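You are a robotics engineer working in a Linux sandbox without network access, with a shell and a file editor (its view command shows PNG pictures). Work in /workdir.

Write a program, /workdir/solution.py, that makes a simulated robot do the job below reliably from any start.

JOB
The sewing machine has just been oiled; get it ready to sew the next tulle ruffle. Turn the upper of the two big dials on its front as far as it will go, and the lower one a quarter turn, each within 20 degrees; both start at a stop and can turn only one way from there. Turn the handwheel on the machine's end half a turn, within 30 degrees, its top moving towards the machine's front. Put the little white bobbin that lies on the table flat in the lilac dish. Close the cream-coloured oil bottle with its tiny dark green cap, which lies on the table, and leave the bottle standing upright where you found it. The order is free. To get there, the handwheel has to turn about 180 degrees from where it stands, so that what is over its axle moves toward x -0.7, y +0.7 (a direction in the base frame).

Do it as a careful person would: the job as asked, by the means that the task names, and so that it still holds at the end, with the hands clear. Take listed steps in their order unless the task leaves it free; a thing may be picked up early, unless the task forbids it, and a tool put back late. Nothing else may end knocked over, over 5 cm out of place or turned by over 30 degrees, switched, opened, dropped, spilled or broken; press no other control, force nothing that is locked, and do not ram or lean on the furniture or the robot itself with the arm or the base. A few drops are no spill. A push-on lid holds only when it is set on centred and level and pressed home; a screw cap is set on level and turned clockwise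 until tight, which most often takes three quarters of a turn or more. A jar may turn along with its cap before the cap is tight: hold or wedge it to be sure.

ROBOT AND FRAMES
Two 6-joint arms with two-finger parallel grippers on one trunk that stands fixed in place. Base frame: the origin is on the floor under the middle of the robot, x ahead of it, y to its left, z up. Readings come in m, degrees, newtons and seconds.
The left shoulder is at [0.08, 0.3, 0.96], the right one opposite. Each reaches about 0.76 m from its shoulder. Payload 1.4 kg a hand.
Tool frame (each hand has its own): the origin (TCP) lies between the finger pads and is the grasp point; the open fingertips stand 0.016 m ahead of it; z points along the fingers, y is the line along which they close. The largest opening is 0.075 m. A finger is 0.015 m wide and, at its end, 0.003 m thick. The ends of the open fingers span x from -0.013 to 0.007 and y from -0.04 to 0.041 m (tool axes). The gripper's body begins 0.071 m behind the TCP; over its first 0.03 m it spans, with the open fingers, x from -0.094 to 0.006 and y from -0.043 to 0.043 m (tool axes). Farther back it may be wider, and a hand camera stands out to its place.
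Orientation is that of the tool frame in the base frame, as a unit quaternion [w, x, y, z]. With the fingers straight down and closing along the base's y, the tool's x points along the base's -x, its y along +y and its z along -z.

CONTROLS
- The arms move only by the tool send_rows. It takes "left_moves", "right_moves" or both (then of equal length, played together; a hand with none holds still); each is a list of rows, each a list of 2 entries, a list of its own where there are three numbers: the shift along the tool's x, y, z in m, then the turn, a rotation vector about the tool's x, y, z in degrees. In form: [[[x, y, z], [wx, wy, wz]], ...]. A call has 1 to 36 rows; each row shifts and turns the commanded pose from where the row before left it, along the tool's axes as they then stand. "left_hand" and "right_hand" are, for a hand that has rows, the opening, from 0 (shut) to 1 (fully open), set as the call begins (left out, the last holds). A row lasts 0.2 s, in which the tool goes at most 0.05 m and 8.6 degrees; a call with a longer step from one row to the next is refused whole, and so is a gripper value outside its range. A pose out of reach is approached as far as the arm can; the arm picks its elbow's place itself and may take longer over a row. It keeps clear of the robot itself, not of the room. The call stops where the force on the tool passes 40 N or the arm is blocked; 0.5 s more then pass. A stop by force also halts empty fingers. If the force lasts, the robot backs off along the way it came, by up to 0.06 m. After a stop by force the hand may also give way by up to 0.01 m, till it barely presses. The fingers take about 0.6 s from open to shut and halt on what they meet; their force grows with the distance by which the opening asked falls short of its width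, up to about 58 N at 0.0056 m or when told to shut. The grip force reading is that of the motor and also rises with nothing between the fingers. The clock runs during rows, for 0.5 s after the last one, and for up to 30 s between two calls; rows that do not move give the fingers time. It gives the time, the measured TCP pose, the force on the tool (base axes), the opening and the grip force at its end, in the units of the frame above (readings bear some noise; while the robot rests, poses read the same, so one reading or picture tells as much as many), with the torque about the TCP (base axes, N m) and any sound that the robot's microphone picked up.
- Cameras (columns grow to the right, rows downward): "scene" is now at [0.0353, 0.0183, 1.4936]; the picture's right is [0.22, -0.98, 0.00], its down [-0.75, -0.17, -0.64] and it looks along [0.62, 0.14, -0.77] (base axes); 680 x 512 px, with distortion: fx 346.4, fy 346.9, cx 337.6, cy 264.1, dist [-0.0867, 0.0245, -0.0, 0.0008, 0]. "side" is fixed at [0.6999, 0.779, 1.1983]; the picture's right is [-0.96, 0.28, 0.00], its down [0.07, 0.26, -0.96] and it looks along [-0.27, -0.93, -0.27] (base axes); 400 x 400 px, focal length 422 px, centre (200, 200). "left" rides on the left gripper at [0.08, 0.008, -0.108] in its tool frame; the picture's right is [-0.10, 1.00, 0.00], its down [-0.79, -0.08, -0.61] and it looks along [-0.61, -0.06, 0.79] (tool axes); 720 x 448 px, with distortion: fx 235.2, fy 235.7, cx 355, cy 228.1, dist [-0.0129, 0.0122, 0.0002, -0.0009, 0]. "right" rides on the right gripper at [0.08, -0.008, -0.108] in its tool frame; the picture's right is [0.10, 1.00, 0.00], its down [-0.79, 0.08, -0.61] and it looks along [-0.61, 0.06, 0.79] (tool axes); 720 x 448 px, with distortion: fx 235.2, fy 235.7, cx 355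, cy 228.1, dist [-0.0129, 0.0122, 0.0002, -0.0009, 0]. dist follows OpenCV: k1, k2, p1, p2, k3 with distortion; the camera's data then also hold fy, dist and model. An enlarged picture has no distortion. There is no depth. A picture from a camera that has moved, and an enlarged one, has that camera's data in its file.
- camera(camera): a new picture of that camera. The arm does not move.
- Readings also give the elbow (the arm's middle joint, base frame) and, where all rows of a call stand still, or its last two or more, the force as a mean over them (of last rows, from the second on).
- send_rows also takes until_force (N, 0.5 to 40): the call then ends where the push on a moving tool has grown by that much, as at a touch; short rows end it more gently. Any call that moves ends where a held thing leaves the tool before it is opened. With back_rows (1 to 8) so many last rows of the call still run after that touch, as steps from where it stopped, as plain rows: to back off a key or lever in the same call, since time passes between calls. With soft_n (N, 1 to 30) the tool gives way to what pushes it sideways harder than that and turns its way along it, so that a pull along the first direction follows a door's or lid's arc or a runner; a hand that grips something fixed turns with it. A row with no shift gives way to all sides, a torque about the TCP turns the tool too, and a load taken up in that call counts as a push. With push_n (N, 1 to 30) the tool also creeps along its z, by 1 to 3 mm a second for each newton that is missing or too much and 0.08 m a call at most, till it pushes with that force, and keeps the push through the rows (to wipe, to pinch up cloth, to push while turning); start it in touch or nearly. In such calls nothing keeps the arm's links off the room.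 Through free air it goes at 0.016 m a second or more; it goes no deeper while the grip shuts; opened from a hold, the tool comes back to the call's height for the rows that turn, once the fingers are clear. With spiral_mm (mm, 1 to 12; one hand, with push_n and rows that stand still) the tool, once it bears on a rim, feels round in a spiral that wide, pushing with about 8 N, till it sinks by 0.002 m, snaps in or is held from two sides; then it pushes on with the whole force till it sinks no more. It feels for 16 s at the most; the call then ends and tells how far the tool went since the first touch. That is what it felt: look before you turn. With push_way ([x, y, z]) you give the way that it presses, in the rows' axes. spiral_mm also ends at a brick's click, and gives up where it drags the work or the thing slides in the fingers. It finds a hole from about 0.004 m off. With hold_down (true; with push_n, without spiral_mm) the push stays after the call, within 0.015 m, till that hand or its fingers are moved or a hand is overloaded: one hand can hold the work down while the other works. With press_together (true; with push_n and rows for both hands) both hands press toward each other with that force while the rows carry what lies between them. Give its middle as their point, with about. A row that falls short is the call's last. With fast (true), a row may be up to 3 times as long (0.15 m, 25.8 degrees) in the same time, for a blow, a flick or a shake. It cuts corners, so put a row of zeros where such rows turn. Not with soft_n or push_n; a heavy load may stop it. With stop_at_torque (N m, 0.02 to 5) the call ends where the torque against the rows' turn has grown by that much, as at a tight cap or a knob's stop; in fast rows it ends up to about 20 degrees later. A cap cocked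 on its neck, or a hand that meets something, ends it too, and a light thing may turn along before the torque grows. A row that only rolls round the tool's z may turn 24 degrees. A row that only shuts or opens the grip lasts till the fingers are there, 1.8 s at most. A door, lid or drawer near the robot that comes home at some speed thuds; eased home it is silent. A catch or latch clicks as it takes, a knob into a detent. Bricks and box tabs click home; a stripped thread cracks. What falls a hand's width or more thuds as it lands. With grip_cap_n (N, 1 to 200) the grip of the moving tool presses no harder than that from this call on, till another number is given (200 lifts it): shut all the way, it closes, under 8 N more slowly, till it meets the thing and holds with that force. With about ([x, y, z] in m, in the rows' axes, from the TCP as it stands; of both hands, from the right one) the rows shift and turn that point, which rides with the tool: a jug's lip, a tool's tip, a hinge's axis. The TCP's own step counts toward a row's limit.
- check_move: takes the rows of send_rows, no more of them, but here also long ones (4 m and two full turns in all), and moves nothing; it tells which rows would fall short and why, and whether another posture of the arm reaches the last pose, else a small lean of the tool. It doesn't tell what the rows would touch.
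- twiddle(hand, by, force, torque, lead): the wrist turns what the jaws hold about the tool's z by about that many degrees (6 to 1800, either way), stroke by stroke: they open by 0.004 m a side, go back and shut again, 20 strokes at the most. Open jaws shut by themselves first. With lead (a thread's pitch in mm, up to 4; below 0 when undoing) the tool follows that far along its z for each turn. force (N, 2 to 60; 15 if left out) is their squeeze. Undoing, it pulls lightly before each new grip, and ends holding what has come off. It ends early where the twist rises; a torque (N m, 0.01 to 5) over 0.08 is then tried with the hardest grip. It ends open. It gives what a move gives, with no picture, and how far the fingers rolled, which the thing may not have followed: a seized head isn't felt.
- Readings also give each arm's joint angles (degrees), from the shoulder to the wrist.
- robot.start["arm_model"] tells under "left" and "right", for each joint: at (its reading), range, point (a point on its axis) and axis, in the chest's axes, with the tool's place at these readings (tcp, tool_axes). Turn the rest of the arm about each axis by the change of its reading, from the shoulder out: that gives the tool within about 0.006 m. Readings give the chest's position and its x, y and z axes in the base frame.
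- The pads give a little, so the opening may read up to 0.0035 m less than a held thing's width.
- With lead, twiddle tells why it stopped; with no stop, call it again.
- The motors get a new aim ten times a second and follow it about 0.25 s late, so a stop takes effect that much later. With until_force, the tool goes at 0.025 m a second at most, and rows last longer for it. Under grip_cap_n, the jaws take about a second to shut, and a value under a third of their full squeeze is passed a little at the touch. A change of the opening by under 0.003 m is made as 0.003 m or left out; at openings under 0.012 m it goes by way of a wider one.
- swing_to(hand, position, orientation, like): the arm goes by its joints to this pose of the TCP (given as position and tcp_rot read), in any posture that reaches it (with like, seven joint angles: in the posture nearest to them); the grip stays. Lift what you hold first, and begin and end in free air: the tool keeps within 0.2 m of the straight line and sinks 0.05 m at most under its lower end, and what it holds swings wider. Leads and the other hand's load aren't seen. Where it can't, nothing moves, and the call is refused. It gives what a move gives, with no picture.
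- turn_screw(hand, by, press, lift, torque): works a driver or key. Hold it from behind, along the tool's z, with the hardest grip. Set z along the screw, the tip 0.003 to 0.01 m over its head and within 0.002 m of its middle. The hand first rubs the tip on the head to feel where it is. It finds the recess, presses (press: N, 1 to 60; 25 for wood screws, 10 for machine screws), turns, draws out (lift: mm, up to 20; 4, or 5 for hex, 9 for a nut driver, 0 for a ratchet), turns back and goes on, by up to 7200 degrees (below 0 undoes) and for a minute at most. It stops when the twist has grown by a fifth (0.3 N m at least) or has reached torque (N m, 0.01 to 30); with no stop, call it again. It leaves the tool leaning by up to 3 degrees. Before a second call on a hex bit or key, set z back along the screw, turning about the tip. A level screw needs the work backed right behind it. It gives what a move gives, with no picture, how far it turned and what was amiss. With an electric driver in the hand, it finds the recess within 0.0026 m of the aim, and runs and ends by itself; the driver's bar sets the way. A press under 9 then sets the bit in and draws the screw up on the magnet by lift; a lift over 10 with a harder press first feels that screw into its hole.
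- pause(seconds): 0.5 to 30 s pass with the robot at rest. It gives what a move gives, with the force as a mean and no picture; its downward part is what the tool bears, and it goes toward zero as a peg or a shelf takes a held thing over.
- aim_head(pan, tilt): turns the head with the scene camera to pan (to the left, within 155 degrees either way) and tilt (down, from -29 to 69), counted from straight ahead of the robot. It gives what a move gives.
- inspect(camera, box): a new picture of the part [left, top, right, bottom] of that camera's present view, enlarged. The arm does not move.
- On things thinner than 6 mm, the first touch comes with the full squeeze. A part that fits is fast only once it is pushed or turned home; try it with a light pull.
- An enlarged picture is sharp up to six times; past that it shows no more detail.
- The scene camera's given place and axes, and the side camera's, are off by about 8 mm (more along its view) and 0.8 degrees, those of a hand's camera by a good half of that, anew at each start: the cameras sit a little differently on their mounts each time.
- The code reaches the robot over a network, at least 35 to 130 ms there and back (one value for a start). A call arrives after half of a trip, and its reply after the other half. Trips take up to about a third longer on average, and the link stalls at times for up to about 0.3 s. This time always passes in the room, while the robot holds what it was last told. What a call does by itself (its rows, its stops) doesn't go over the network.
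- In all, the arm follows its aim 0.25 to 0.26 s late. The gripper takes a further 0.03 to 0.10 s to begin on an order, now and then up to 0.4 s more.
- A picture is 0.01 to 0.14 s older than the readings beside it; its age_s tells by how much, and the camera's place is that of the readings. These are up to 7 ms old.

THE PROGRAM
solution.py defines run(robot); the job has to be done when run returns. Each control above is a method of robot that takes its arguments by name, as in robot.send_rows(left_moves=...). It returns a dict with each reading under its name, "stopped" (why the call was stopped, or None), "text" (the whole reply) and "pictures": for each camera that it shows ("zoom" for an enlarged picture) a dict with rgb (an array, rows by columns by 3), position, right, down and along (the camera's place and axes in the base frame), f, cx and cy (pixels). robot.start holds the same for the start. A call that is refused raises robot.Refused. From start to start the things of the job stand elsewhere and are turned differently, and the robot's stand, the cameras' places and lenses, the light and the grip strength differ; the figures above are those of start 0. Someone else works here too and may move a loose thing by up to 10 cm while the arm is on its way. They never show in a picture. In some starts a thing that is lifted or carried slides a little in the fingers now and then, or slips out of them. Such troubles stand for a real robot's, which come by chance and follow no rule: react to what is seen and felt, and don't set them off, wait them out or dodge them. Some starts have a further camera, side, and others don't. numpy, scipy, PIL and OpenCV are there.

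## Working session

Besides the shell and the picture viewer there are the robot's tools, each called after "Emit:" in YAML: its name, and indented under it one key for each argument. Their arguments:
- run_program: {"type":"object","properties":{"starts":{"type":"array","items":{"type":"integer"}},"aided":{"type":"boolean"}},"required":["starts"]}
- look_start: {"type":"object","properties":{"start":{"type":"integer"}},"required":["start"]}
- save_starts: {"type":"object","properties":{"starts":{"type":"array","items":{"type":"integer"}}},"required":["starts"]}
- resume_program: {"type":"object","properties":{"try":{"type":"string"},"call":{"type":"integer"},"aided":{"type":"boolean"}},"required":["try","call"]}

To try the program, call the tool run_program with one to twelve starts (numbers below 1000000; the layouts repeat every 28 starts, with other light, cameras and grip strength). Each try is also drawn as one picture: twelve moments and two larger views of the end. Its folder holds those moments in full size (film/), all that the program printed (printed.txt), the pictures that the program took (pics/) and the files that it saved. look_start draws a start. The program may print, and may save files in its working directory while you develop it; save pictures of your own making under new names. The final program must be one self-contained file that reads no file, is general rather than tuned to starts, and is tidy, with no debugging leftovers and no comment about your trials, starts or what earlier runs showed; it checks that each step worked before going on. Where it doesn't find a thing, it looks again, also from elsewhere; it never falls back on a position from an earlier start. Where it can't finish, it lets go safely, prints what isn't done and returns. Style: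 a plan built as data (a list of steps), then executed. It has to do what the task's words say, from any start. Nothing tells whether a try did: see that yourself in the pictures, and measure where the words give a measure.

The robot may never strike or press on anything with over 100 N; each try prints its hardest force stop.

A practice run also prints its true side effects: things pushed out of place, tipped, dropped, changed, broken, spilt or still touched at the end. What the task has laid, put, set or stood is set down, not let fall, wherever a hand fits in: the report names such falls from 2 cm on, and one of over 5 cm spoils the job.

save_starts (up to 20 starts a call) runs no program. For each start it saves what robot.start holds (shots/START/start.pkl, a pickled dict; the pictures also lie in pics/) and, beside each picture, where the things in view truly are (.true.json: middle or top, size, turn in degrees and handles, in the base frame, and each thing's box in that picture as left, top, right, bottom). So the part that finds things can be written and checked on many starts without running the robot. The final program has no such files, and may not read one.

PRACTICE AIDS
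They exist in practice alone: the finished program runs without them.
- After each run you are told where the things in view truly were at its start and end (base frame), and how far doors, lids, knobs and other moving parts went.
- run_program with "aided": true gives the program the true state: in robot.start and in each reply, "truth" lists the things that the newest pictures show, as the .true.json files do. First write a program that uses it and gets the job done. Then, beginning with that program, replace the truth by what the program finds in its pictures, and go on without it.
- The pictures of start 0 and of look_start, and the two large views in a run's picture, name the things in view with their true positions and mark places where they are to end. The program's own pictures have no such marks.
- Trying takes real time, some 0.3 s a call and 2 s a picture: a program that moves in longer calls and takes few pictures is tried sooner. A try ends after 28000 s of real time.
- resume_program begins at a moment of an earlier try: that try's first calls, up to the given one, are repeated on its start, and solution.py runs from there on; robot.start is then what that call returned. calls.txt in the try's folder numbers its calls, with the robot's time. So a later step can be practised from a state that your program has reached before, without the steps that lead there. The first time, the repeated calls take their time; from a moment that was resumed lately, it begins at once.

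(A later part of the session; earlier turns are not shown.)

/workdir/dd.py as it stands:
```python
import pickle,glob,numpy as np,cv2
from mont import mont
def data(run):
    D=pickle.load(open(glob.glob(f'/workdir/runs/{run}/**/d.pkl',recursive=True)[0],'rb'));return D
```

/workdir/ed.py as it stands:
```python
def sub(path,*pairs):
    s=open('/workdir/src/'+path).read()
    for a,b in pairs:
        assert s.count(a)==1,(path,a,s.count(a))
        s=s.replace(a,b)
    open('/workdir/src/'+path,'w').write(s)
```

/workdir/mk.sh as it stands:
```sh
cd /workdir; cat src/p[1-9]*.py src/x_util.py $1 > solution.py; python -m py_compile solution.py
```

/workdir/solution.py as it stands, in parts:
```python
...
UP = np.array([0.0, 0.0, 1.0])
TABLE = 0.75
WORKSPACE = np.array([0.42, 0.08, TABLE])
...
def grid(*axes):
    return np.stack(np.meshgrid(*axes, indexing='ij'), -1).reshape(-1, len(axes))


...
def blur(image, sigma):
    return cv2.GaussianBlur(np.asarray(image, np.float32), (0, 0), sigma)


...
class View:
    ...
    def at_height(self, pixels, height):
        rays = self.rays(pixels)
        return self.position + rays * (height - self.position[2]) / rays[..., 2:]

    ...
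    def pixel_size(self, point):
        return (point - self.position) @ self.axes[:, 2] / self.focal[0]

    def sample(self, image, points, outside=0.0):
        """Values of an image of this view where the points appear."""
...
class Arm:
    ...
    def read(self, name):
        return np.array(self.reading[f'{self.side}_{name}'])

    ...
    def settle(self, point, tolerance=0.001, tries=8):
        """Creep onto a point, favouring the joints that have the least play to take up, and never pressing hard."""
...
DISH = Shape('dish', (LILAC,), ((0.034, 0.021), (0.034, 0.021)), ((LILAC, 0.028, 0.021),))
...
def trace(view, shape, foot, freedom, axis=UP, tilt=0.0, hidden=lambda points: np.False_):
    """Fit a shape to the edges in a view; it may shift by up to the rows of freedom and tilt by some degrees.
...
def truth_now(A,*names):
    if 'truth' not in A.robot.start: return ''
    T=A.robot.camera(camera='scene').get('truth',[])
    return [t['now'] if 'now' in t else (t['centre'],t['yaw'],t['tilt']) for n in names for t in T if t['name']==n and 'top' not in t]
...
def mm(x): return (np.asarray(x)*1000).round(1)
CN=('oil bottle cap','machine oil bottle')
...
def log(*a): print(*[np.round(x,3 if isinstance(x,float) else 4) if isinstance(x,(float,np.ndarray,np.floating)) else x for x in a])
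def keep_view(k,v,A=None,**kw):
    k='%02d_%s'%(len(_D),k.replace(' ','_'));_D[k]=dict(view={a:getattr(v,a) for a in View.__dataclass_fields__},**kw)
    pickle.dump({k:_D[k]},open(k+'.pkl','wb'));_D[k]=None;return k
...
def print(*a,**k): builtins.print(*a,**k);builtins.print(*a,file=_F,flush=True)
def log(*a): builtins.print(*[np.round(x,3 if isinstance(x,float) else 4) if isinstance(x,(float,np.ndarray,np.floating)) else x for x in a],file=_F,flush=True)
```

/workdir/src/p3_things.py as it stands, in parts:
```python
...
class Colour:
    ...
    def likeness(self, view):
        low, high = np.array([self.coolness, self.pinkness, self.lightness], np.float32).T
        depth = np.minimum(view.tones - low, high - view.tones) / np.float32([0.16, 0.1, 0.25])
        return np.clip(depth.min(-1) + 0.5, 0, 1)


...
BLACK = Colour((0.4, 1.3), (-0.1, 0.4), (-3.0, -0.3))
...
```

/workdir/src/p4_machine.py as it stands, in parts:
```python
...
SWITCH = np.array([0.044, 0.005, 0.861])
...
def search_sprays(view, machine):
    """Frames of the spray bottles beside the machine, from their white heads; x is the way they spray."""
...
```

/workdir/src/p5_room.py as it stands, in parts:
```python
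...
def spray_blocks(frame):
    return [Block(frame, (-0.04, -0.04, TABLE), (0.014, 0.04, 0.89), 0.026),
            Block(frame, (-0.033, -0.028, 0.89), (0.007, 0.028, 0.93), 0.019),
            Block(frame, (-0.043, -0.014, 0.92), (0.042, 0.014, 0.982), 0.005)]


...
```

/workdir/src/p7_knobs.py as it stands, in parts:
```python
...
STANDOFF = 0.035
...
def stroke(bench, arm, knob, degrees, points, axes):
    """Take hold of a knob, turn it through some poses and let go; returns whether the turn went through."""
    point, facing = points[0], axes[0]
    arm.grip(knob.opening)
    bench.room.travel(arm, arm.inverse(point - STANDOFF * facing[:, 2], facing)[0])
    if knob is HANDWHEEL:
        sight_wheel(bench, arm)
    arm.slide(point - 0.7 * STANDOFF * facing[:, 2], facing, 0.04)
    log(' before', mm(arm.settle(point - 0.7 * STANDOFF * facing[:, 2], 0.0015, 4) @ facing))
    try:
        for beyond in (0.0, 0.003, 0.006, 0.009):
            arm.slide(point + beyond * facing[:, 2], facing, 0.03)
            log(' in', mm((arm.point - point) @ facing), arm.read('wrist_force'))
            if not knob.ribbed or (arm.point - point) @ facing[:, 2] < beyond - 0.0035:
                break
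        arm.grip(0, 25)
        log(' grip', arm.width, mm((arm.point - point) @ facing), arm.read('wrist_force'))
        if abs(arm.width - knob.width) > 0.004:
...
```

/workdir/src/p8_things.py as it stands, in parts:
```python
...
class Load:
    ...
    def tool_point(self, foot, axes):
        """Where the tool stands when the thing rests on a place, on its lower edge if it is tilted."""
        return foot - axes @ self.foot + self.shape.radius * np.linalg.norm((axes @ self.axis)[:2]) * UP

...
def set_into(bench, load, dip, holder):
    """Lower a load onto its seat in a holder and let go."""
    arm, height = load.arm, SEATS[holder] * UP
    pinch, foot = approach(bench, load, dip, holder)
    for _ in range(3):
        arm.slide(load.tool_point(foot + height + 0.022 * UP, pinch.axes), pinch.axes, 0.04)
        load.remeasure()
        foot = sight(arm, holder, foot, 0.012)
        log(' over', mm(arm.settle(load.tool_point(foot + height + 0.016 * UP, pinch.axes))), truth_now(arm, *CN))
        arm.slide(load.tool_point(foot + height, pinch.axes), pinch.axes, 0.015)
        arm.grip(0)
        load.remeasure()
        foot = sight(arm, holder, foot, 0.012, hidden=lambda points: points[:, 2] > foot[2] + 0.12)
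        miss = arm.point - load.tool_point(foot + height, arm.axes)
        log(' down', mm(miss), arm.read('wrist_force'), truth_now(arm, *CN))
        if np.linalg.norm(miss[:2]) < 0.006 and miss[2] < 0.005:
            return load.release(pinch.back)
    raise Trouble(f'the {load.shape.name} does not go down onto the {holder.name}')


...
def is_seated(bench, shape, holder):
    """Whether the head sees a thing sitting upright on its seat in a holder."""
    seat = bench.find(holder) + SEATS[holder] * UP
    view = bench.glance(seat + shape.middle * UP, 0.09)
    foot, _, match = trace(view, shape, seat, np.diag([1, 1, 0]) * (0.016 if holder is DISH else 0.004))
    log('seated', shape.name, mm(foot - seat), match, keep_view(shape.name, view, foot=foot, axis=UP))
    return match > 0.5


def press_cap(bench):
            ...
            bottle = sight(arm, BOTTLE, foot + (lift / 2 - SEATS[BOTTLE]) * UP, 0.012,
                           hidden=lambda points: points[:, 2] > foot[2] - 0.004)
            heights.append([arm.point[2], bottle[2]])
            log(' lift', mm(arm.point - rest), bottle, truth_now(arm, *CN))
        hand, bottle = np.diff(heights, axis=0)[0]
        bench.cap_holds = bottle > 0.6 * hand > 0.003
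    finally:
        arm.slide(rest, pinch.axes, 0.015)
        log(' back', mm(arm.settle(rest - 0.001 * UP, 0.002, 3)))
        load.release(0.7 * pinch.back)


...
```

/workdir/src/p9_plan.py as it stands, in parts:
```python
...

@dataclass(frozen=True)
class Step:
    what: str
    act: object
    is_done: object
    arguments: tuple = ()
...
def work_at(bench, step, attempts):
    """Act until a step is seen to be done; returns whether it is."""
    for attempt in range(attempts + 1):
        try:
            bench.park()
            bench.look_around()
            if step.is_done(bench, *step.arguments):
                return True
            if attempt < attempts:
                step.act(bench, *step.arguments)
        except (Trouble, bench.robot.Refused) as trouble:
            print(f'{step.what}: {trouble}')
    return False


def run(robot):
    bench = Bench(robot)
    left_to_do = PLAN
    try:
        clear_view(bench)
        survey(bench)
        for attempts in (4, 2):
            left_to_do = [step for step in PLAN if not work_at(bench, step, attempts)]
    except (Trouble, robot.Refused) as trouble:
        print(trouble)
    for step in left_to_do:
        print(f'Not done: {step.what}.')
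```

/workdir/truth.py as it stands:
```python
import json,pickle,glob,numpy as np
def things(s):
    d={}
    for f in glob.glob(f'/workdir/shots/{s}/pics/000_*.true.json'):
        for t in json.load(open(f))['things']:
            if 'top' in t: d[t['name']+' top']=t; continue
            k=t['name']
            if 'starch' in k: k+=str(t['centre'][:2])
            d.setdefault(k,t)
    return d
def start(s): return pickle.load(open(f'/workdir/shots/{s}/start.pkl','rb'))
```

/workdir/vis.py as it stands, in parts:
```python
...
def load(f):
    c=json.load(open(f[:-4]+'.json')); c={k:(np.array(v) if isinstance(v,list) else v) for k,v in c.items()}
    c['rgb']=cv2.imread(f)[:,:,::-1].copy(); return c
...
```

```bash
cd /workdir && cat ed.py && python - <<'E'
from ed import sub
sub('p7_knobs.py',("""    log(' before', mm(arm.settle(point - 0.7 * STANDOFF * facing[:, 2], 0.0015, 4) @ facing))
""","""    arm.settle(point - 0.7 * STANDOFF * facing[:, 2], 0.0015, 4)
"""))
sub('p8_things.py',("""        log(' over', mm(arm.settle(load.tool_point(foot + height + 0.016 * UP, pinch.axes))), truth_now(arm, *CN))
""","""        arm.settle(load.tool_point(foot + height + 0.016 * UP, pinch.axes))
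"""),("""        log(' back', mm(arm.settle(rest - 0.001 * UP, 0.002, 3)))
""","""        arm.settle(rest - 0.001 * UP, 0.002, 3)
"""))
E
cat > tidy.sh <<'E'
cd /workdir; cat src/p[1-9]*.py | grep -v '^ *log(' > solution.py; python -m py_compile solution.py
E
sh tidy.sh; wc solution.py; awk 'length>120{print NR": "length": "$0}' solution.py; python -m pyflakes solution.py; grep -n "log\b\|keep_view\|truth\|mm(" solution.py
```

```text
def sub(path,*pairs):
    s=open('/workdir/src/'+path).read()
    for a,b in pairs:
        assert s.count(a)==1,(path,a,s.count(a))
        s=s.replace(a,b)
    open('/workdir/src/'+path,'w').write(s)
 1656  9401 79288 solution.py
582: 138:                ((0.0215, 0.0), (0.0215, 0.0982), (0.0196, 0.1053), (0.0105, 0.1121), (0.0105, 0.1225), (0.0051, 0.1256), (0.0017, 0.137)),
742: 130: HANDWHEEL = Knob('handwheel', np.array([0.0, 0.03, 0.964]), END, 0.074, 0.021, grid([0], [-0.0007], np.linspace(0.019, 0.029, 9)))
776: 125:     switches = view.at_height(np.argwhere(black * blur(white, 0.015 / view.pixel_size(WORKSPACE)) > 0.2)[:, ::-1], SWITCH[2])
899: 123:         points = grid(*(start + self.pitch * np.arange(220) for start in self.corner), [TABLE + 0.01]).reshape(220, 220, 3)
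901: 132:         black = (blur(view.sample(BLACK.likeness(view), points), 1.5) > 0.4) & (front > 0.1) & (end < 0.05) & (points[..., 0] > 0.2)
1147: 124:         self.room.blocks['sprays'] = [block for frame in search_sprays(view, self.machine) for block in spray_blocks(frame)]
1501: 121:     """Carry a load to above its holder, following that if it has been moved; returns the pinch and the holder's foot."""
131:        relative = np.log((self.smooth + 4) / self.wood)
462:    level = np.log(colour[..., 0] + colour[..., 1])
python3.13: No module named pyflakes
```

```bash
cd /workdir && python - <<'E'
from ed import sub
sub('p3_things.py',("""               ((0.0215, 0.0), (0.0215, 0.0982), (0.0196, 0.1053), (0.0105, 0.1121), (0.0105, 0.1225), (0.0051, 0.1256), (0.0017, 0.137)),
""","""               ((0.0215, 0.0), (0.0215, 0.0982), (0.0196, 0.1053), (0.0105, 0.1121), (0.0105, 0.1225),
                (0.0051, 0.1256), (0.0017, 0.137)),
"""))
sub('p4_machine.py',("""END, 0.074, 0.021, grid([0], [-0.0007], np.linspace(0.019, 0.029, 9)))""","""END, 0.074, 0.021,
                 grid([0], [-0.0007], np.linspace(0.019, 0.029, 9)))"""),
("""    switches = view.at_height(np.argwhere(black * blur(white, 0.015 / view.pixel_size(WORKSPACE)) > 0.2)[:, ::-1], SWITCH[2])
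""","""    black_on_white = black * blur(white, 0.015 / view.pixel_size(WORKSPACE)) > 0.2
    switches = view.at_height(np.argwhere(black_on_white)[:, ::-1], SWITCH[2])
"""))
sub('p5_room.py',("""        points = grid(*(start + self.pitch * np.arange(220) for start in self.corner), [TABLE + 0.01]).reshape(220, 220, 3)
""","""        xs, ys = self.corner[:, None] + self.pitch * np.arange(220)
        points = grid(xs, ys, [TABLE + 0.01]).reshape(len(xs), len(ys), 3)
"""),("""        black = (blur(view.sample(BLACK.likeness(view), points), 1.5) > 0.4) & (front > 0.1) & (end < 0.05) & (points[..., 0] > 0.2)
""","""        black = blur(view.sample(BLACK.likeness(view), points), 1.5) > 0.4
        black &= (front > 0.1) & (end < 0.05) & (points[..., 0] > 0.2)
"""))
sub('p6_bench.py',("""        self.room.blocks['sprays'] = [block for frame in search_sprays(view, self.machine) for block in spray_blocks(frame)]
""","""        sprays = search_sprays(view, self.machine)
        self.room.blocks['sprays'] = [block for frame in sprays for block in spray_blocks(frame)]
"""))
sub('p8_things.py',("""Carry a load to above its holder, following that if it has been moved; returns the pinch and the holder's foot.""",
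"""Carry a load to above its holder, wherever that now stands; returns the pinch and the holder's foot."""))
sub('p9_plan.py',("""@dataclass(frozen=True)
class Step:
    what: str
""","""@dataclass(frozen=True)
class Step:
    \"\"\"A part of the job, with the function that does it and the one that checks it; both take the arguments.\"\"\"
    what: str
"""),("except (Trouble, bench.robot.Refused) as trouble","except (Trouble, ValueError, bench.robot.Refused) as trouble"),
("except (Trouble, robot.Refused) as trouble","except (Trouble, ValueError, robot.Refused) as trouble"))
E
sh tidy.sh; awk 'length>120{print NR": "length": "$0}' solution.py
cat > scan.py <<'E'
import ast,collections,re
src=open('/workdir/solution.py').read();t=ast.parse(src)
loads=collections.Counter()
for n in ast.walk(t):
    if isinstance(n,ast.Name) and isinstance(n.ctx,ast.Load): loads[n.id]+=1
    if isinstance(n,ast.Attribute) and isinstance(n.ctx,ast.Load): loads[n.attr]+=1
for n in ast.walk(t):
    if isinstance(n,(ast.FunctionDef,ast.ClassDef)) and not loads[n.name] and not n.name.startswith('__'): print('unused def',n.name)
    if isinstance(n,(ast.Import,ast.ImportFrom)):
        for a in n.names:
            if not loads[(a.asname or a.name)]: print('unused import',a.name)
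    if isinstance(n,ast.Attribute) and isinstance(n.ctx,ast.Store) and not loads[n.attr]: print('unused attr',n.attr)
    if isinstance(n,ast.Name) and isinstance(n.ctx,ast.Store) and not loads[n.id] and n.id!='_': print('unused name',n.id)
    if isinstance(n,ast.FunctionDef):
        l={m.id for m in ast.walk(n) if isinstance(m,ast.Name) and isinstance(m.ctx,ast.Load)}
        s={m.id for m in ast.walk(n) if isinstance(m,ast.Name) and isinstance(m.ctx,ast.Store)}|{a.arg for a in n.args.args}
        if s-l-{'_','self'}: print(n.name,'unused local',s-l-{'_','self'})
import builtins
defined={n.id for n in ast.walk(t) if isinstance(n,ast.Name) and isinstance(n.ctx,ast.Store)}|{n.name for n in ast.walk(t) if isinstance(n,(ast.FunctionDef,ast.ClassDef,ast.ExceptHandler))}|{n.arg for n in ast.walk(t) if isinstance(n,ast.arg)}|{a.asname or a.name for n in ast.walk(t) if isinstance(n,(ast.Import,ast.ImportFrom)) for a in n.names}|set(dir(builtins))
print('undefined',{n.id for n in ast.walk(t) if isinstance(n,ast.Name)}-defined)
E
python scan.py; cp -r src old/src_d; cp solution.py old/final_d.py
```

```text
is_seated unused local {'foot'}
unused def run
undefined set()
```

```bash
cd /workdir && python - <<'E'
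from ed import sub
sub('p8_things.py',("""    foot, _, match = trace(view, shape, seat, np.diag([1, 1, 0]) * (0.016 if holder is DISH else 0.004))
    log('seated', shape.name, mm(foot - seat), match, keep_view(shape.name, view, foot=foot, axis=UP))
""","""    _, _, match = trace(view, shape, seat, np.diag([1, 1, 0]) * (0.016 if holder is DISH else 0.004))
    log('seated', shape.name, match, keep_view(shape.name, view, foot=seat, axis=UP))
"""))
E
sh tidy.sh; python scan.py; cp solution.py old/final_d.py; for s in 141 146 147 158 159 160; do echo $((s%28)); done
```

```text
unused def run
undefined set()
1
6
7
18
19
20
```

Emit:
run_program:
  starts: [141,146,147,158,159,160]

```text
start 141: the program ran to its end; ended at 453 s after 280 calls; force stops 0; side effects: none; picture: runs/034_start141/film.png
truly, at the start (base frame, m): stitch length dial middle [0.631, 0.244, 0.971], turned to 0.0 degrees (shut 0.0, open 180.0); stitch pattern dial middle [0.628, 0.243, 0.873], turned to 0.0 degrees (shut 0.0, open 180.0); handwheel middle [0.628, 0.13, 0.964], turned to 0.0 degrees (shut 0.0, open 360.0); wound bobbin middle [0.308, 0.312, 0.756], turned -172.0 degrees; lilac dish top [0.262, 0.202, 0.754], turned -87.0 degrees; machine oil bottle middle [0.407, 0.071, 0.818], turned -66.0 degrees; flowered saucer middle [0.498, 0.17, 0.764], turned -135.0 degrees; lilac dish middle [0.262, 0.202, 0.761], turned -87.0 degrees; power switch middle [0.604, 0.169, 0.861], turned to 14.0 degrees (shut -14.0, open 14.0); gathered tulle ruffle middle [0.54, 0.479, 0.78], its own corners [[0.445, 0.45, 0.751], [0.574, 0.569, 0.786], [0.581, 0.576, 0.812], [0.464, 0.469, 0.816]], 44% lying open; starch spray bottle middle [0.486, -0.03, 0.865], turned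 173.0 degrees; bobbin winder middle [0.64, 0.191, 1.029], slid to 0.0 (shut 0.0, open 0.008); oil bottle cap middle [0.523, 0.057, 0.757], turned -135.0 degrees; starch spray trigger middle [0.489, -0.009, 0.94], turned to -0.0 degrees (shut 0.0, open 22.0); starch spray bottle middle [0.568, -0.028, 0.865], turned 177.0 degrees; winder shaft middle [0.649, 0.182, 1.03], turned to -0.0 degrees (shut 0.0, open 360.0)
truly, at the end (base frame, m): stitch length dial middle [0.631, 0.244, 0.971], turned to 179.7 degrees (shut 0.0, open 180.0); stitch pattern dial middle [0.628, 0.243, 0.873], turned to 90.2 degrees (shut 0.0, open 180.0); handwheel middle [0.628, 0.13, 0.964], turned to 181.0 degrees (shut 0.0, open 360.0); wound bobbin middle [0.259, 0.203, 0.76], turned 155.0 degrees; lilac dish top [0.262, 0.202, 0.754], turned -87.0 degrees; machine oil bottle middle [0.4, 0.076, 0.818], turned -65.0 degrees; tulle roll middle [0.474, -0.601, 1.22], turned -135.0 degrees; tulle roll middle [0.417, -0.7, 1.22], turned -135.0 degrees; starch spray trigger middle [0.489, -0.009, 0.94], turned to -0.0 degrees (shut 0.0, open 22.0); starch spray bottle middle [0.486, -0.03, 0.865], turned 173.0 degrees; starch spray trigger middle [0.569, -0.006, 0.94], turned to -0.0 degrees (shut 0.0, open 22.0); gathered tulle ruffle middle [0.539, 0.479, 0.779], its own corners [[0.443, 0.449, 0.751], [0.574, 0.569, 0.786], [0.58, 0.576, 0.811], [0.463, 0.469, 0.816]], 44% lying open; starch spray bottle middle [0.568, -0.028, 0.865], turned 177.0 degrees
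truly, parts that move: stitch length dial turns from 0 (shut) to 180 (open) degrees: 0 at the start, 0 to 179.7 on the way, 179.7 at the end; stitch pattern dial turns from 0 (shut) to 180 (open) degrees: 0 at the start, 0 to 90.6 on the way, 90.2 at the end; handwheel turns from 0 (shut) to 360 (open) degrees: 0 at the start, 0 to 181 on the way, 181 at the end; power switch turns from -14 (shut) to 14 (open) degrees: 14 at the start, 14 to 14 on the way, 14 at the end; bobbin winder slides from 0 (shut) to 8 (open) mm: 0 at the start, 0 to 0 on the way, 0 at the end; starch spray trigger turns from 0 (shut) to 22 (open) degrees: -0 at the start, -0 to -0 on the way, -0 at the end; winder shaft turns from 0 (shut) to 360 (open) degrees: -0 at the start, -0 to -0 on the way, -0 at the end; stitch width wheel turns from -50 (shut) to 50 (open) degrees: -0 at the start, -0 to -0 on the way, -0 at the end

start 146: the program ran to its end; ended at 564 s after 359 calls; force stops 0; side effects: none; picture: runs/034_start146/film.png
truly, at the start (base frame, m): stitch length dial middle [0.772, 0.103, 0.971], turned to 0.0 degrees (shut 0.0, open 180.0); stitch pattern dial middle [0.77, 0.101, 0.873], turned to 0.0 degrees (shut 0.0, open 180.0); handwheel middle [0.769, -0.012, 0.964], turned to 0.0 degrees (shut 0.0, open 360.0); wound bobbin middle [0.364, 0.083, 0.756], turned 170.0 degrees; lilac dish top [0.434, 0.129, 0.754], turned -44.0 degrees; machine oil bottle middle [0.507, -0.11, 0.818], turned 78.0 degrees; lilac dish middle [0.434, 0.129, 0.761], turned -44.0 degrees; starch spray bottle middle [0.627, -0.172, 0.865], turned 173.0 degrees; starch spray trigger middle [0.63, -0.15, 0.94], turned to -0.0 degrees (shut 0.0, open 22.0); gathered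 tulle ruffle middle [0.681, 0.338, 0.78], its own corners [[0.586, 0.308, 0.751], [0.715, 0.427, 0.786], [0.722, 0.435, 0.812], [0.605, 0.328, 0.816]], 44% lying open; starch spray bottle middle [0.709, -0.169, 0.865], turned 177.0 degrees; starch spray trigger middle [0.71, -0.148, 0.94], turned to -0.0 degrees (shut 0.0, open 22.0); sewing machine plug middle [0.272, 0.06, 0.668], turned -45.0 degrees; oil bottle cap middle [0.665, -0.085, 0.757], turned -135.0 degrees; flowered saucer middle [0.639, 0.029, 0.764], turned -135.0 degrees; power switch middle [0.746, 0.027, 0.861], turned to 14.0 degrees (shut -14.0, open 14.0)
truly, at the end (base frame, m): stitch length dial middle [0.772, 0.103, 0.971], turned to 179.8 degrees (shut 0.0, open 180.0); stitch pattern dial middle [0.77, 0.101, 0.873], turned to 90.1 degrees (shut 0.0, open 180.0); handwheel middle [0.769, -0.012, 0.964], turned to 183.8 degrees (shut 0.0, open 360.0); wound bobbin middle [0.433, 0.128, 0.76], turned -137.0 degrees; lilac dish top [0.434, 0.129, 0.754], turned -44.0 degrees; machine oil bottle middle [0.503, -0.114, 0.818], turned 79.0 degrees; oil bottle cap middle [0.503, -0.114, 0.883], turned -85.0 degrees; starch spray trigger middle [0.63, -0.15, 0.94], turned to -0.0 degrees (shut 0.0, open 22.0); starch spray bottle middle [0.627, -0.172, 0.865], turned 173.0 degrees; starch spray trigger middle [0.71, -0.148, 0.94], turned to -0.0 degrees (shut 0.0, open 22.0); starch spray bottle middle [0.709, -0.169, 0.865], turned 177.0 degrees; tulle roll middle [0.615, -0.742, 1.22], turned -135.0 degrees
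truly, parts that move: stitch length dial turns from 0 (shut) to 180 (open) degrees: 0 at the start, 0 to 179.8 on the way, 179.8 at the end; stitch pattern dial turns from 0 (shut) to 180 (open) degrees: 0 at the start, 0 to 91 on the way, 90.1 at the end; handwheel turns from 0 (shut) to 360 (open) degrees: 0 at the start, -0.2 to 183.8 on the way, 183.8 at the end; starch spray trigger turns from 0 (shut) to 22 (open) degrees: -0 at the start, -0 to -0 on the way, -0 at the end; starch spray trigger turns from 0 (shut) to 22 (open) degrees: -0 at the start, -0 to -0 on the way, -0 at the end; power switch turns from -14 (shut) to 14 (open) degrees: 14 at the start, 14 to 14 on the way, 14 at the end; bobbin winder slides from 0 (shut) to 8 (open) mm: 0 at the start, 0 to 0 on the way, 0 at the end; speed slider slides from 22 (shut) to 44 (open) mm: 22 at the start, 22 to 22 on the way, 22 at the end

start 147: the program ran to its end; ended at 507 s after 318 calls; force stops 0; side effects: none; picture: runs/034_start147/film.png
truly, at the start (base frame, m): stitch length dial middle [0.631, 0.174, 0.971], turned to 0.0 degrees (shut 0.0, open 180.0); stitch pattern dial middle [0.628, 0.172, 0.873], turned to 0.0 degrees (shut 0.0, open 180.0); handwheel middle [0.628, 0.059, 0.964], turned to 0.0 degrees (shut 0.0, open 360.0); wound bobbin middle [0.251, 0.238, 0.756], turned -141.0 degrees; lilac dish top [0.235, 0.136, 0.754], turned 84.0 degrees; machine oil bottle middle [0.372, 0.001, 0.818], turned 145.0 degrees; gathered tulle ruffle middle [0.54, 0.408, 0.78], its own corners [[0.445, 0.379, 0.751], [0.574, 0.498, 0.786], [0.581, 0.505, 0.812], [0.464, 0.399, 0.816]], 44% lying open; starch spray bottle middle [0.486, -0.101, 0.865], turned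 173.0 degrees; starch spray trigger middle [0.489, -0.079, 0.94], turned to -0.0 degrees (shut 0.0, open 22.0); flowered saucer middle [0.498, 0.1, 0.764], turned -135.0 degrees; starch spray bottle middle [0.568, -0.099, 0.865], turned 177.0 degrees; lilac dish middle [0.235, 0.136, 0.761], turned 84.0 degrees; power switch middle [0.604, 0.098, 0.861], turned to 14.0 degrees (shut -14.0, open 14.0); starch spray trigger middle [0.569, -0.077, 0.94], turned to -0.0 degrees (shut 0.0, open 22.0); bobbin winder middle [0.64, 0.121, 1.029], slid to 0.0 (shut 0.0, open 0.008); oil bottle cap middle [0.523, -0.014, 0.757], turned -135.0 degrees
truly, at the end (base frame, m): stitch length dial middle [0.631, 0.174, 0.971], turned to 179.8 degrees (shut 0.0, open 180.0); stitch pattern dial middle [0.628, 0.172, 0.873], turned to 90.0 degrees (shut 0.0, open 180.0); handwheel middle [0.628, 0.059, 0.964], turned to 187.9 degrees (shut 0.0, open 360.0); wound bobbin middle [0.234, 0.139, 0.76], turned -145.0 degrees; lilac dish top [0.235, 0.136, 0.754], turned 84.0 degrees; machine oil bottle middle [0.368, 0.0, 0.818], turned 143.0 degrees; starch spray trigger middle [0.489, -0.079, 0.94], turned to -0.0 degrees (shut 0.0, open 22.0); tulle roll middle [0.474, -0.672, 1.22], turned -135.0 degrees; starch spray bottle middle [0.486, -0.101, 0.865], turned 173.0 degrees; starch spray trigger middle [0.569, -0.077, 0.94], turned to -0.0 degrees (shut 0.0, open 22.0); starch spray bottle middle [0.568, -0.099, 0.865], turned 177.0 degrees; oil bottle cap middle [0.368, 0.0, 0.883], turned -154.0 degrees; tulle roll middle [0.417, -0.771, 1.22], turned -135.0 degrees; gathered tulle ruffle middle [0.54, 0.408, 0.78], its own corners [[0.444, 0.379, 0.751], [0.574, 0.498, 0.786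], [0.581, 0.505, 0.812], [0.464, 0.398, 0.816]], 44% lying open
truly, parts that move: stitch length dial turns from 0 (shut) to 180 (open) degrees: 0 at the start, 0 to 179.8 on the way, 179.8 at the end; stitch pattern dial turns from 0 (shut) to 180 (open) degrees: 0 at the start, 0 to 90.6 on the way, 90 at the end; handwheel turns from 0 (shut) to 360 (open) degrees: 0 at the start, 0 to 187.9 on the way, 187.9 at the end; starch spray trigger turns from 0 (shut) to 22 (open) degrees: -0 at the start, -0 to -0 on the way, -0 at the end; power switch turns from -14 (shut) to 14 (open) degrees: 14 at the start, 14 to 14 on the way, 14 at the end; starch spray trigger turns from 0 (shut) to 22 (open) degrees: -0 at the start, -0 to -0 on the way, -0 at the end; bobbin winder slides from 0 (shut) to 8 (open) mm: 0 at the start, 0 to 0 on the way, 0 at the end; winder shaft turns from 0 (shut) to 360 (open) degrees: -0 at the start, -0 to -0 on the way, 0 at the end

start 158: the program ran to its end; ended at 466 s after 287 calls; force stops 0; side effects: none; picture: runs/034_start158/film.png
truly, at the start (base frame, m): stitch length dial middle [0.666, 0.138, 0.971], turned to 0.0 degrees (shut 0.0, open 180.0); stitch pattern dial middle [0.664, 0.137, 0.873], turned to 0.0 degrees (shut 0.0, open 180.0); handwheel middle [0.663, 0.024, 0.964], turned to 0.0 degrees (shut 0.0, open 360.0); wound bobbin middle [0.349, 0.151, 0.756], turned -94.0 degrees; lilac dish top [0.288, 0.226, 0.754], turned 64.0 degrees; machine oil bottle middle [0.346, -0.036, 0.818], turned -120.0 degrees; lilac dish middle [0.288, 0.226, 0.761], turned 64.0 degrees; starch spray bottle middle [0.521, -0.136, 0.865], turned 173.0 degrees; gathered tulle ruffle middle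 [0.575, 0.373, 0.78], its own corners [[0.48, 0.344, 0.751], [0.609, 0.463, 0.786], [0.616, 0.47, 0.812], [0.499, 0.363, 0.816]], 44% lying open; starch spray trigger middle [0.524, -0.115, 0.94], turned to -0.0 degrees (shut 0.0, open 22.0); starch spray bottle middle [0.603, -0.134, 0.865], turned 177.0 degrees; starch spray trigger middle [0.604, -0.112, 0.94], turned to -0.0 degrees (shut 0.0, open 22.0); flowered saucer middle [0.533, 0.064, 0.764], turned -135.0 degrees; oil bottle cap middle [0.559, -0.049, 0.757], turned -135.0 degrees; power switch middle [0.64, 0.063, 0.861], turned to 14.0 degrees (shut -14.0, open 14.0); bobbin winder middle [0.676, 0.085, 1.029], slid to 0.0 (shut 0.0, open 0.008)
truly, at the end (base frame, m): stitch length dial middle [0.666, 0.138, 0.971], turned to 179.5 degrees (shut 0.0, open 180.0); stitch pattern dial middle [0.664, 0.137, 0.873], turned to 89.8 degrees (shut 0.0, open 180.0); handwheel middle [0.663, 0.024, 0.964], turned to 186.0 degrees (shut 0.0, open 360.0); wound bobbin middle [0.287, 0.226, 0.76], turned -86.0 degrees; lilac dish top [0.288, 0.226, 0.754], turned 64.0 degrees; machine oil bottle middle [0.345, -0.035, 0.818], turned -120.0 degrees; starch spray trigger middle [0.524, -0.115, 0.94], turned to -0.0 degrees (shut 0.0, open 22.0); starch spray bottle middle [0.521, -0.136, 0.865], turned 173.0 degrees; starch spray trigger middle [0.604, -0.112, 0.94], turned to -0.0 degrees (shut 0.0, open 22.0); tulle roll middle [0.509, -0.707, 1.22], turned -135.0 degrees; starch spray bottle middle [0.603, -0.134, 0.865], turned 177.0 degrees; oil bottle cap middle [0.345, -0.035, 0.883], turned -154.0 degrees
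truly, parts that move: stitch length dial turns from 0 (shut) to 180 (open) degrees: 0 at the start, 0 to 179.5 on the way, 179.5 at the end; stitch pattern dial turns from 0 (shut) to 180 (open) degrees: 0 at the start, 0 to 89.8 on the way, 89.8 at the end; handwheel turns from 0 (shut) to 360 (open) degrees: 0 at the start, 0 to 186 on the way, 186 at the end; starch spray trigger turns from 0 (shut) to 22 (open) degrees: -0 at the start, -0 to -0 on the way, -0 at the end; starch spray trigger turns from 0 (shut) to 22 (open) degrees: -0 at the start, -0 to -0 on the way, -0 at the end; power switch turns from -14 (shut) to 14 (open) degrees: 14 at the start, 14 to 14 on the way, 14 at the end; bobbin winder slides from 0 (shut) to 8 (open) mm: 0 at the start, 0 to 0 on the way, 0 at the end; starch spray trigger turns from 0 (shut) to 22 (open) degrees: -0 at the start, -0 to -0 on the way, -0 at the end

start 159: the program ran to its end; ended at 519 s after 331 calls; force stops 0; side effects: none; picture: runs/034_start159/film.png
truly, at the start (base frame, m): stitch length dial middle [0.772, 0.103, 0.971], turned to 0.0 degrees (shut 0.0, open 180.0); stitch pattern dial middle [0.77, 0.101, 0.873], turned to 0.0 degrees (shut 0.0, open 180.0); handwheel middle [0.769, -0.012, 0.964], turned to 0.0 degrees (shut 0.0, open 360.0); wound bobbin middle [0.438, 0.059, 0.756], turned 177.0 degrees; lilac dish top [0.402, 0.172, 0.754], turned 36.0 degrees; machine oil bottle middle [0.39, -0.008, 0.818], turned -165.0 degrees; lilac dish middle [0.402, 0.172, 0.761], turned 36.0 degrees; starch spray bottle middle [0.627, -0.172, 0.865], turned 173.0 degrees; starch spray trigger middle [0.63, -0.15, 0.94], turned to -0.0 degrees (shut 0.0, open 22.0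); gathered tulle ruffle middle [0.681, 0.338, 0.78], its own corners [[0.586, 0.308, 0.751], [0.715, 0.427, 0.786], [0.722, 0.435, 0.812], [0.605, 0.328, 0.816]], 44% lying open; starch spray bottle middle [0.709, -0.169, 0.865], turned 177.0 degrees; sewing machine plug middle [0.272, 0.06, 0.668], turned -45.0 degrees; starch spray trigger middle [0.71, -0.148, 0.94], turned to -0.0 degrees (shut 0.0, open 22.0); oil bottle cap middle [0.665, -0.085, 0.757], turned -135.0 degrees; flowered saucer middle [0.639, 0.029, 0.764], turned -135.0 degrees; power switch middle [0.746, 0.027, 0.861], turned to 14.0 degrees (shut -14.0, open 14.0)
truly, at the end (base frame, m): stitch length dial middle [0.772, 0.103, 0.971], turned to 179.9 degrees (shut 0.0, open 180.0); stitch pattern dial middle [0.77, 0.101, 0.873], turned to 89.9 degrees (shut 0.0, open 180.0); handwheel middle [0.769, -0.012, 0.964], turned to 172.0 degrees (shut 0.0, open 360.0); wound bobbin middle [0.403, 0.173, 0.76], turned 157.0 degrees; lilac dish top [0.402, 0.172, 0.754], turned 36.0 degrees; machine oil bottle middle [0.387, -0.008, 0.818], turned -166.0 degrees; starch spray trigger middle [0.63, -0.15, 0.94], turned to -0.0 degrees (shut 0.0, open 22.0); starch spray bottle middle [0.627, -0.172, 0.865], turned 173.0 degrees; starch spray trigger middle [0.71, -0.148, 0.94], turned to -0.0 degrees (shut 0.0, open 22.0); oil bottle cap middle [0.387, -0.008, 0.883], turned -88.0 degrees; starch spray bottle middle [0.709, -0.169, 0.865], turned 177.0 degrees; tulle roll middle [0.615, -0.742, 1.22], turned -135.0 degrees
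truly, parts that move: stitch length dial turns from 0 (shut) to 180 (open) degrees: 0 at the start, 0 to 179.9 on the way, 179.9 at the end; stitch pattern dial turns from 0 (shut) to 180 (open) degrees: 0 at the start, 0 to 89.9 on the way, 89.9 at the end; handwheel turns from 0 (shut) to 360 (open) degrees: 0 at the start, -0.3 to 172 on the way, 172 at the end; starch spray trigger turns from 0 (shut) to 22 (open) degrees: -0 at the start, -0 to -0 on the way, -0 at the end; starch spray trigger turns from 0 (shut) to 22 (open) degrees: -0 at the start, -0 to -0 on the way, -0 at the end; power switch turns from -14 (shut) to 14 (open) degrees: 14 at the start, 14 to 14 on the way, 14 at the end; starch spray trigger turns from 0 (shut) to 22 (open) degrees: -0 at the start, -0 to -0 on the way, -0 at the end; bobbin winder slides from 0 (shut) to 8 (open) mm: 0 at the start, 0 to 0 on the way, 0 at the end

start 160: the program ran to its end; ended at 706 s after 435 calls; force stops 0; side effects: none; picture: runs/034_start160/film.png
truly, at the start (base frame, m): stitch length dial middle [0.772, 0.103, 0.971], turned to 0.0 degrees (shut 0.0, open 180.0); stitch pattern dial middle [0.77, 0.101, 0.873], turned to 0.0 degrees (shut 0.0, open 180.0); handwheel middle [0.769, -0.012, 0.964], turned to 0.0 degrees (shut 0.0, open 360.0); wound bobbin middle [0.378, 0.107, 0.756], turned -14.0 degrees; lilac dish top [0.465, 0.077, 0.754], turned 121.0 degrees; machine oil bottle middle [0.402, 0.001, 0.818], turned -67.0 degrees; starch spray bottle middle [0.627, -0.172, 0.865], turned 173.0 degrees; lilac dish middle [0.465, 0.077, 0.761], turned 121.0 degrees; starch spray trigger middle [0.63, -0.15, 0.94], turned to -0.0 degrees (shut 0.0, open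 22.0); gathered tulle ruffle middle [0.681, 0.338, 0.78], its own corners [[0.586, 0.308, 0.751], [0.715, 0.427, 0.786], [0.722, 0.435, 0.812], [0.605, 0.328, 0.816]], 44% lying open; starch spray bottle middle [0.709, -0.169, 0.865], turned 177.0 degrees; sewing machine plug middle [0.272, 0.06, 0.668], turned -45.0 degrees; starch spray trigger middle [0.71, -0.148, 0.94], turned to -0.0 degrees (shut 0.0, open 22.0); oil bottle cap middle [0.665, -0.085, 0.757], turned -135.0 degrees; flowered saucer middle [0.639, 0.029, 0.764], turned -135.0 degrees; power switch middle [0.746, 0.027, 0.861], turned to 14.0 degrees (shut -14.0, open 14.0)
truly, at the end (base frame, m): stitch length dial middle [0.773, 0.103, 0.971], turned to 180.0 degrees (shut 0.0, open 180.0); stitch pattern dial middle [0.77, 0.101, 0.873], turned to 90.0 degrees (shut 0.0, open 180.0); handwheel middle [0.769, -0.012, 0.964], turned to 186.5 degrees (shut 0.0, open 360.0); wound bobbin middle [0.464, 0.079, 0.76], turned -24.0 degrees; lilac dish top [0.465, 0.077, 0.754], turned 121.0 degrees; machine oil bottle middle [0.402, 0.001, 0.818], turned -67.0 degrees; starch spray trigger middle [0.63, -0.15, 0.94], turned to -0.0 degrees (shut 0.0, open 22.0); starch spray bottle middle [0.627, -0.172, 0.865], turned 173.0 degrees; starch spray trigger middle [0.71, -0.148, 0.94], turned to -0.0 degrees (shut 0.0, open 22.0); starch spray bottle middle [0.709, -0.169, 0.865], turned 177.0 degrees
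truly, parts that move: stitch length dial turns from 0 (shut) to 180 (open) degrees: 0 at the start, 0 to 180 on the way, 180 at the end; stitch pattern dial turns from 0 (shut) to 180 (open) degrees: 0 at the start, 0 to 91.5 on the way, 90 at the end; handwheel turns from 0 (shut) to 360 (open) degrees: 0 at the start, -0.2 to 205.2 on the way, 186.5 at the end; starch spray trigger turns from 0 (shut) to 22 (open) degrees: -0 at the start, -0 to -0 on the way, -0 at the end; starch spray trigger turns from 0 (shut) to 22 (open) degrees: -0 at the start, -0 to -0 on the way, -0 at the end; power switch turns from -14 (shut) to 14 (open) degrees: 14 at the start, 14 to 14 on the way, 14 at the end; starch spray trigger turns from 0 (shut) to 22 (open) degrees: -0 at the start, -0 to -0 on the way, -0 at the end; bobbin winder slides from 0 (shut) to 8 (open) mm: 0 at the start, 0 to 0 on the way, 0 at the end
close the oil bottle: the right arm cannot reach [ 0.664 -0.08   0.765]
close the oil bottle: the right arm cannot reach [ 0.664 -0.08   0.765]
close the oil bottle: the right arm cannot reach [ 0.664 -0.08   0.765]
close the oil bottle: the right arm cannot reach [ 0.665 -0.08   0.765]
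close the oil bottle: the right arm cannot reach [ 0.665 -0.08   0.765]
close the oil bottle: the right arm cannot reach [ 0.664 -0.08   0.765]
Not done: close the oil bottle.
```

```bash
cd /workdir && cat sv.py; ls runs/034_start141/pics | tail -4; ls runs/034_start160/pics | tail -30 | tr '\n' ' '; grep -n "" runs/034_start160/calls.txt | sed -n '300,350p' | cut -c1-150; cat t45.py; cat off.py
```

```text
import sys
exec(open('/workdir/off.py').read())
SH={s.name.replace(' ','_'):s for s in(CAP,BOBBIN,DISH,BOTTLE)};SH['wheel']=WHEEL_RIM
def K(run,k):
    f=sorted(glob.glob(f'/workdir/runs/{run}*/{k}*.pkl'))[0];n,d=list(pickle.load(open(f,'rb')).items())[0];return n,View(**d['view']),d
if __name__=='__main__':
  ims=[]
  for a in sys.argv[3:]:
    r,ks=a.split(':')
    for k in ks.split(','):
        n,v,d=K(r,k.zfill(2));S=SH.get(n[3:]);im=v.rgb.copy();f=d.get('foot',d.get('seen'))
        if S and f is not None:
            for u in v.project(S.outline(f,d['axis'],v.position)[0]): cv2.circle(im,(int(u[0]+.5),int(u[1]+.5)),2,(255,0,0),-1)
        if v.axes[2,1]>0: im=im[::-1,::-1].copy()
        z=float(sys.argv[2])/max(im.shape);im=cv2.resize(im,None,fx=z,fy=z,interpolation=cv2.INTER_AREA);cv2.putText(im,n,(3,12),0,.4,(255,255,0));ims.append(im)
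  mont(ims,'/tmp/m.png',int(sys.argv[1]),1)
313_zoom.json
313_zoom.png
314_zoom.json
314_zoom.png
441_zoom.json 441_zoom.png 443_zoom.json 443_zoom.png 454_scene.json 454_scene.png 455_zoom.json 455_zoom.png 456_zoom.json 456_zoom.png 457_zoom.json 457_zoom.png 458_zoom.json 458_zoom.png 459_zoom.json 459_zoom.png 460_zoom.json 460_zoom.png 461_zoom.json 461_zoom.png 462_zoom.json 462_zoom.png 467_zoom.json 467_zoom.png 469_zoom.json 469_zoom.png 476_scene.json 476_scene.png 477_zoom.json 477_zoom.png 300:300 512.9 s inspect
301:301 517.5 s send_rows
302:302 517.6 s inspect
303:303 519.2 s send_rows
304:304 520.4 s send_rows
305:305 521.6 s send_rows
306:306 522.9 s send_rows
307:307 524.2 s send_rows
308:308 525.5 s send_rows
309:309 526.7 s send_rows
310:310 527.9 s send_rows
311:311 528.8 s swing_to
312:312 530.9 s send_rows
313:313 533.0 s send_rows
314:314 536.0 s send_rows
315:315 536.1 s camera
316:316 536.2 s inspect
317:317 539.0 s inspect
318:318 539.3 s inspect
319:319 539.6 s inspect
320:320 539.8 s inspect
321:321 540.1 s inspect
322:322 540.3 s inspect
323:323 541.5 s inspect
324:324 546.6 s send_rows
325:325 547.4 s swing_to
326:326 551.0 s send_rows
327:327 552.8 s send_rows
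328:328 552.9 s inspect
329:329 557.5 s send_rows
330:330 557.6 s inspect
331:331 559.2 s send_rows
332:332 560.4 s send_rows
333:333 561.7 s send_rows
334:334 562.9 s send_rows
335:335 564.1 s send_rows
336:336 565.4 s send_rows
337:337 566.6 s send_rows
338:338 567.8 s send_rows
339:339 568.7 s swing_to
340:340 571.0 s send_rows
341:341 573.0 s send_rows
342:342 576.1 s send_rows
343:343 576.2 s camera
344:344 576.4 s inspect
345:345 579.9 s inspect
346:346 580.2 s inspect
347:347 580.4 s inspect
348:348 580.6 s inspect
349:349 581.0 s inspect
350:350 581.2 s inspect
exec(open('off.py').read())
import sys
b=Bench(fake(14));print([b.room.clearance(A,PARKED[A.side]) for A in b.arms],[b.room.clearance(A,A.joints) for A in b.arms])
for s in map(int,sys.argv[1:]):
    b,f=tbench(s);T=truth.things(s)
    b.note(DISH,f('lilac dish'));b.note(BOTTLE,f('machine oil bottle'));b.note(BOBBIN,f('wound bobbin'));b.note(CAP,b.machine.at([.0,0,.75])*0+np.r_[T['handwheel']['centre'][:2],.75]+[-.104,-.073,0])
    o=f'{s} '
    for sh,h in((BOBBIN,DISH),(CAP,BOTTLE)):
        for k in range(1):
            try: p=plan_carry(b,sh,h);o+=f'| {b.places[sh][:2].round(2)} {p.arm.side} {p.dip} {p.worth:.3f} '
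            except Trouble as e: o+=str(e)
    seat = b.places[BOTTLE] + SEATS[BOTTLE] * UP
    pinches = [plan_pinch(b, arm, dip, CAP, seat + 0.004 * UP, BOTTLE.name, 0.028) for arm in b.arms for dip in (90, 85, 80, 75, 70)]
    p = max(pinches, key=lambda pinch: min(pinch.worth, 0.012) + pinch.dip / 2000 + pinch.worth / 10)
    print(o,'| press',b.places[BOTTLE][:2].round(2),p.arm.side,p.dip,round(p.worth,3),'dish',b.places[DISH][:2].round(2),flush=True)
import glob
DEBUG=[]
for f in sorted(glob.glob('/workdir/src/p[1-9]*.py'))+['/workdir/src/x_util.py']: exec(compile(open(f).read(),f,'exec'))
from dd import *
import truth,time,types,json
def V(D,k): return View(**{a:b for a,b in D[k]['view'].items() if a in View.__dataclass_fields__})
def fake(s): return types.SimpleNamespace(start=truth.start(s))
RUNS=[('011_start%d'%s,s) for s in(0,6,14,22,34,27)]
def pic(path):
    d=json.load(open(path[:-4]+'.json'));d['rgb']=cv2.imread(path)[...,::-1].copy();return View.of(d)
def draw(v,pts,col=(255,0,0),im=None,k=1):
    im=cv2.resize(v.rgb,None,fx=k,fy=k,interpolation=cv2.INTER_CUBIC) if im is None else im
    for u in (v.project(pts).reshape(-1,2)+.5)*k-.5: cv2.circle(im,(int(round(u[0])),int(round(u[1]))),1,col,-1)
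    return im
def crop(v,im,p,span,k=1,size=260):
    u=(v.project(p)+.5)*k-.5;h=span/2/v.pixel_size(p)*k
    M=np.array([[size/2/h,0,size/2-u[0]*size/2/h],[0,size/2/h,size/2-u[1]*size/2/h]]);return cv2.warpAffine(im,M,(size,size),flags=cv2.INTER_CUBIC)
def tworld(s,cloth=True):
    T=truth.things(s);M=Frame(np.array(T['handwheel']['pivot'])*[1,1,0],turn(UP,135));room=Room();B=room.blocks;B.update(machine_blocks(M))
    B['sprays']=spray_blocks(Frame(M.at([-.069,.168,0]),turn(UP,87)))+spray_blocks(Frame(M.at([-.013,.228,0]),turn(UP,83)))
    f=lambda n:np.array(T[n]['centre'])*[1,1,0]+[0,0,.75]
    B['saucer']=[post(M.at([.12,.078,.75]),.074,.028)];B['dish']=[post(f('lilac dish'),.034,.021)];B['oil bottle']=[post(f('machine oil bottle'),.022,.112),post(f('machine oil bottle'),.011,.137)]
    if cloth: B['cloth']=[post(M.at([.3,-.17,.75]),.16,.035),post(M.at([.3,-.19,.75]),.09,.1)]
    return M,room,f
def tbench(s):
    b=Bench(fake(s));b.machine,b.room,f=tworld(s,False)
    v=View.of(truth.start(s)['pictures']['scene'])
    global _H
    if '_H' not in globals():
        v=pic(sorted(glob.glob('runs/011_start0/pics/0*_scene.png'))[1]);M0=search_machine(v)[0];_H=(Heap(v,M0),M0)
    import copy;H=copy.copy(_H[0]);H.corner=H.corner+(b.machine.origin-_H[1].origin)[:2];b.room.blocks['cloth']=[H]
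    return b,f
def D(run): return pickle.load(open(f'/workdir/runs/{run}/data.pkl','rb'))
def rbench(run,s):
    """bench rebuilt from a run's first head pictures"""
    b=Bench(fake(s%28));P=sorted(glob.glob(f'runs/{run}/pics/*.png'));k=[i for i,p in enumerate(P) if p.endswith('_scene.png') and '000_' not in p]
    b.wide=pic(P[k[0]]);rough,_=search_machine(b.wide);view=pic(P[k[0]+1]);fitted,_,m=fit_panel(view,rough,.012)
    axes = turn(UP, np.degrees(np.arctan2(fitted.axes[1, 0], fitted.axes[0, 0])))
    b.machine = Frame(view.at_height(view.project(fitted.at(PANEL)), PANEL[2]) - axes @ PANEL, axes)
    b.reference=pic(P[k[0]+2]);b.room.blocks.update(machine_blocks(b.machine), cloth=[Heap(b.wide, b.machine)])
    b.sprays=search_sprays(pic(P[k[1]]),b.machine);b.room.blocks['sprays']=[x for fr in b.sprays for x in spray_blocks(fr)]
    for l in open(f'runs/{run}/log.txt').read().split('\n')[:8]:
        for S in SAUCER,DISH,BOTTLE:
            if l.startswith('spot '+S.name): b.note(S,np.array(l.split('[')[1].split(']')[0].split(),float))
    return b
```

```bash
cd /workdir && python - <<'E'
import cv2,numpy as np
ims=[cv2.imread(f) for f in ['runs/034_start141/pics/314_zoom.png','runs/034_start160/pics/467_zoom.png','runs/034_start160/pics/469_zoom.png']]
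ims=[cv2.resize(i,(int(i.shape[1]*330/i.shape[0]),330),interpolation=cv2.INTER_AREA) for i in ims]
cv2.imwrite('/tmp/m.png',np.hstack(ims))
E
sh mk.sh /dev/null; cat lg.sh
```

```text
# lg.sh run-glob : compact log
for d in runs/$1; do echo == $d; grep -v -e "^spot" -e "^seated" -e "^  fit" -e "^ push" -e "^mount" -e "^machine" -e "^SOUND.*click" -e "^read \[" -e "^ low" -e "^ over" $d/log.txt | cut -c1-${2:-130}; done
```

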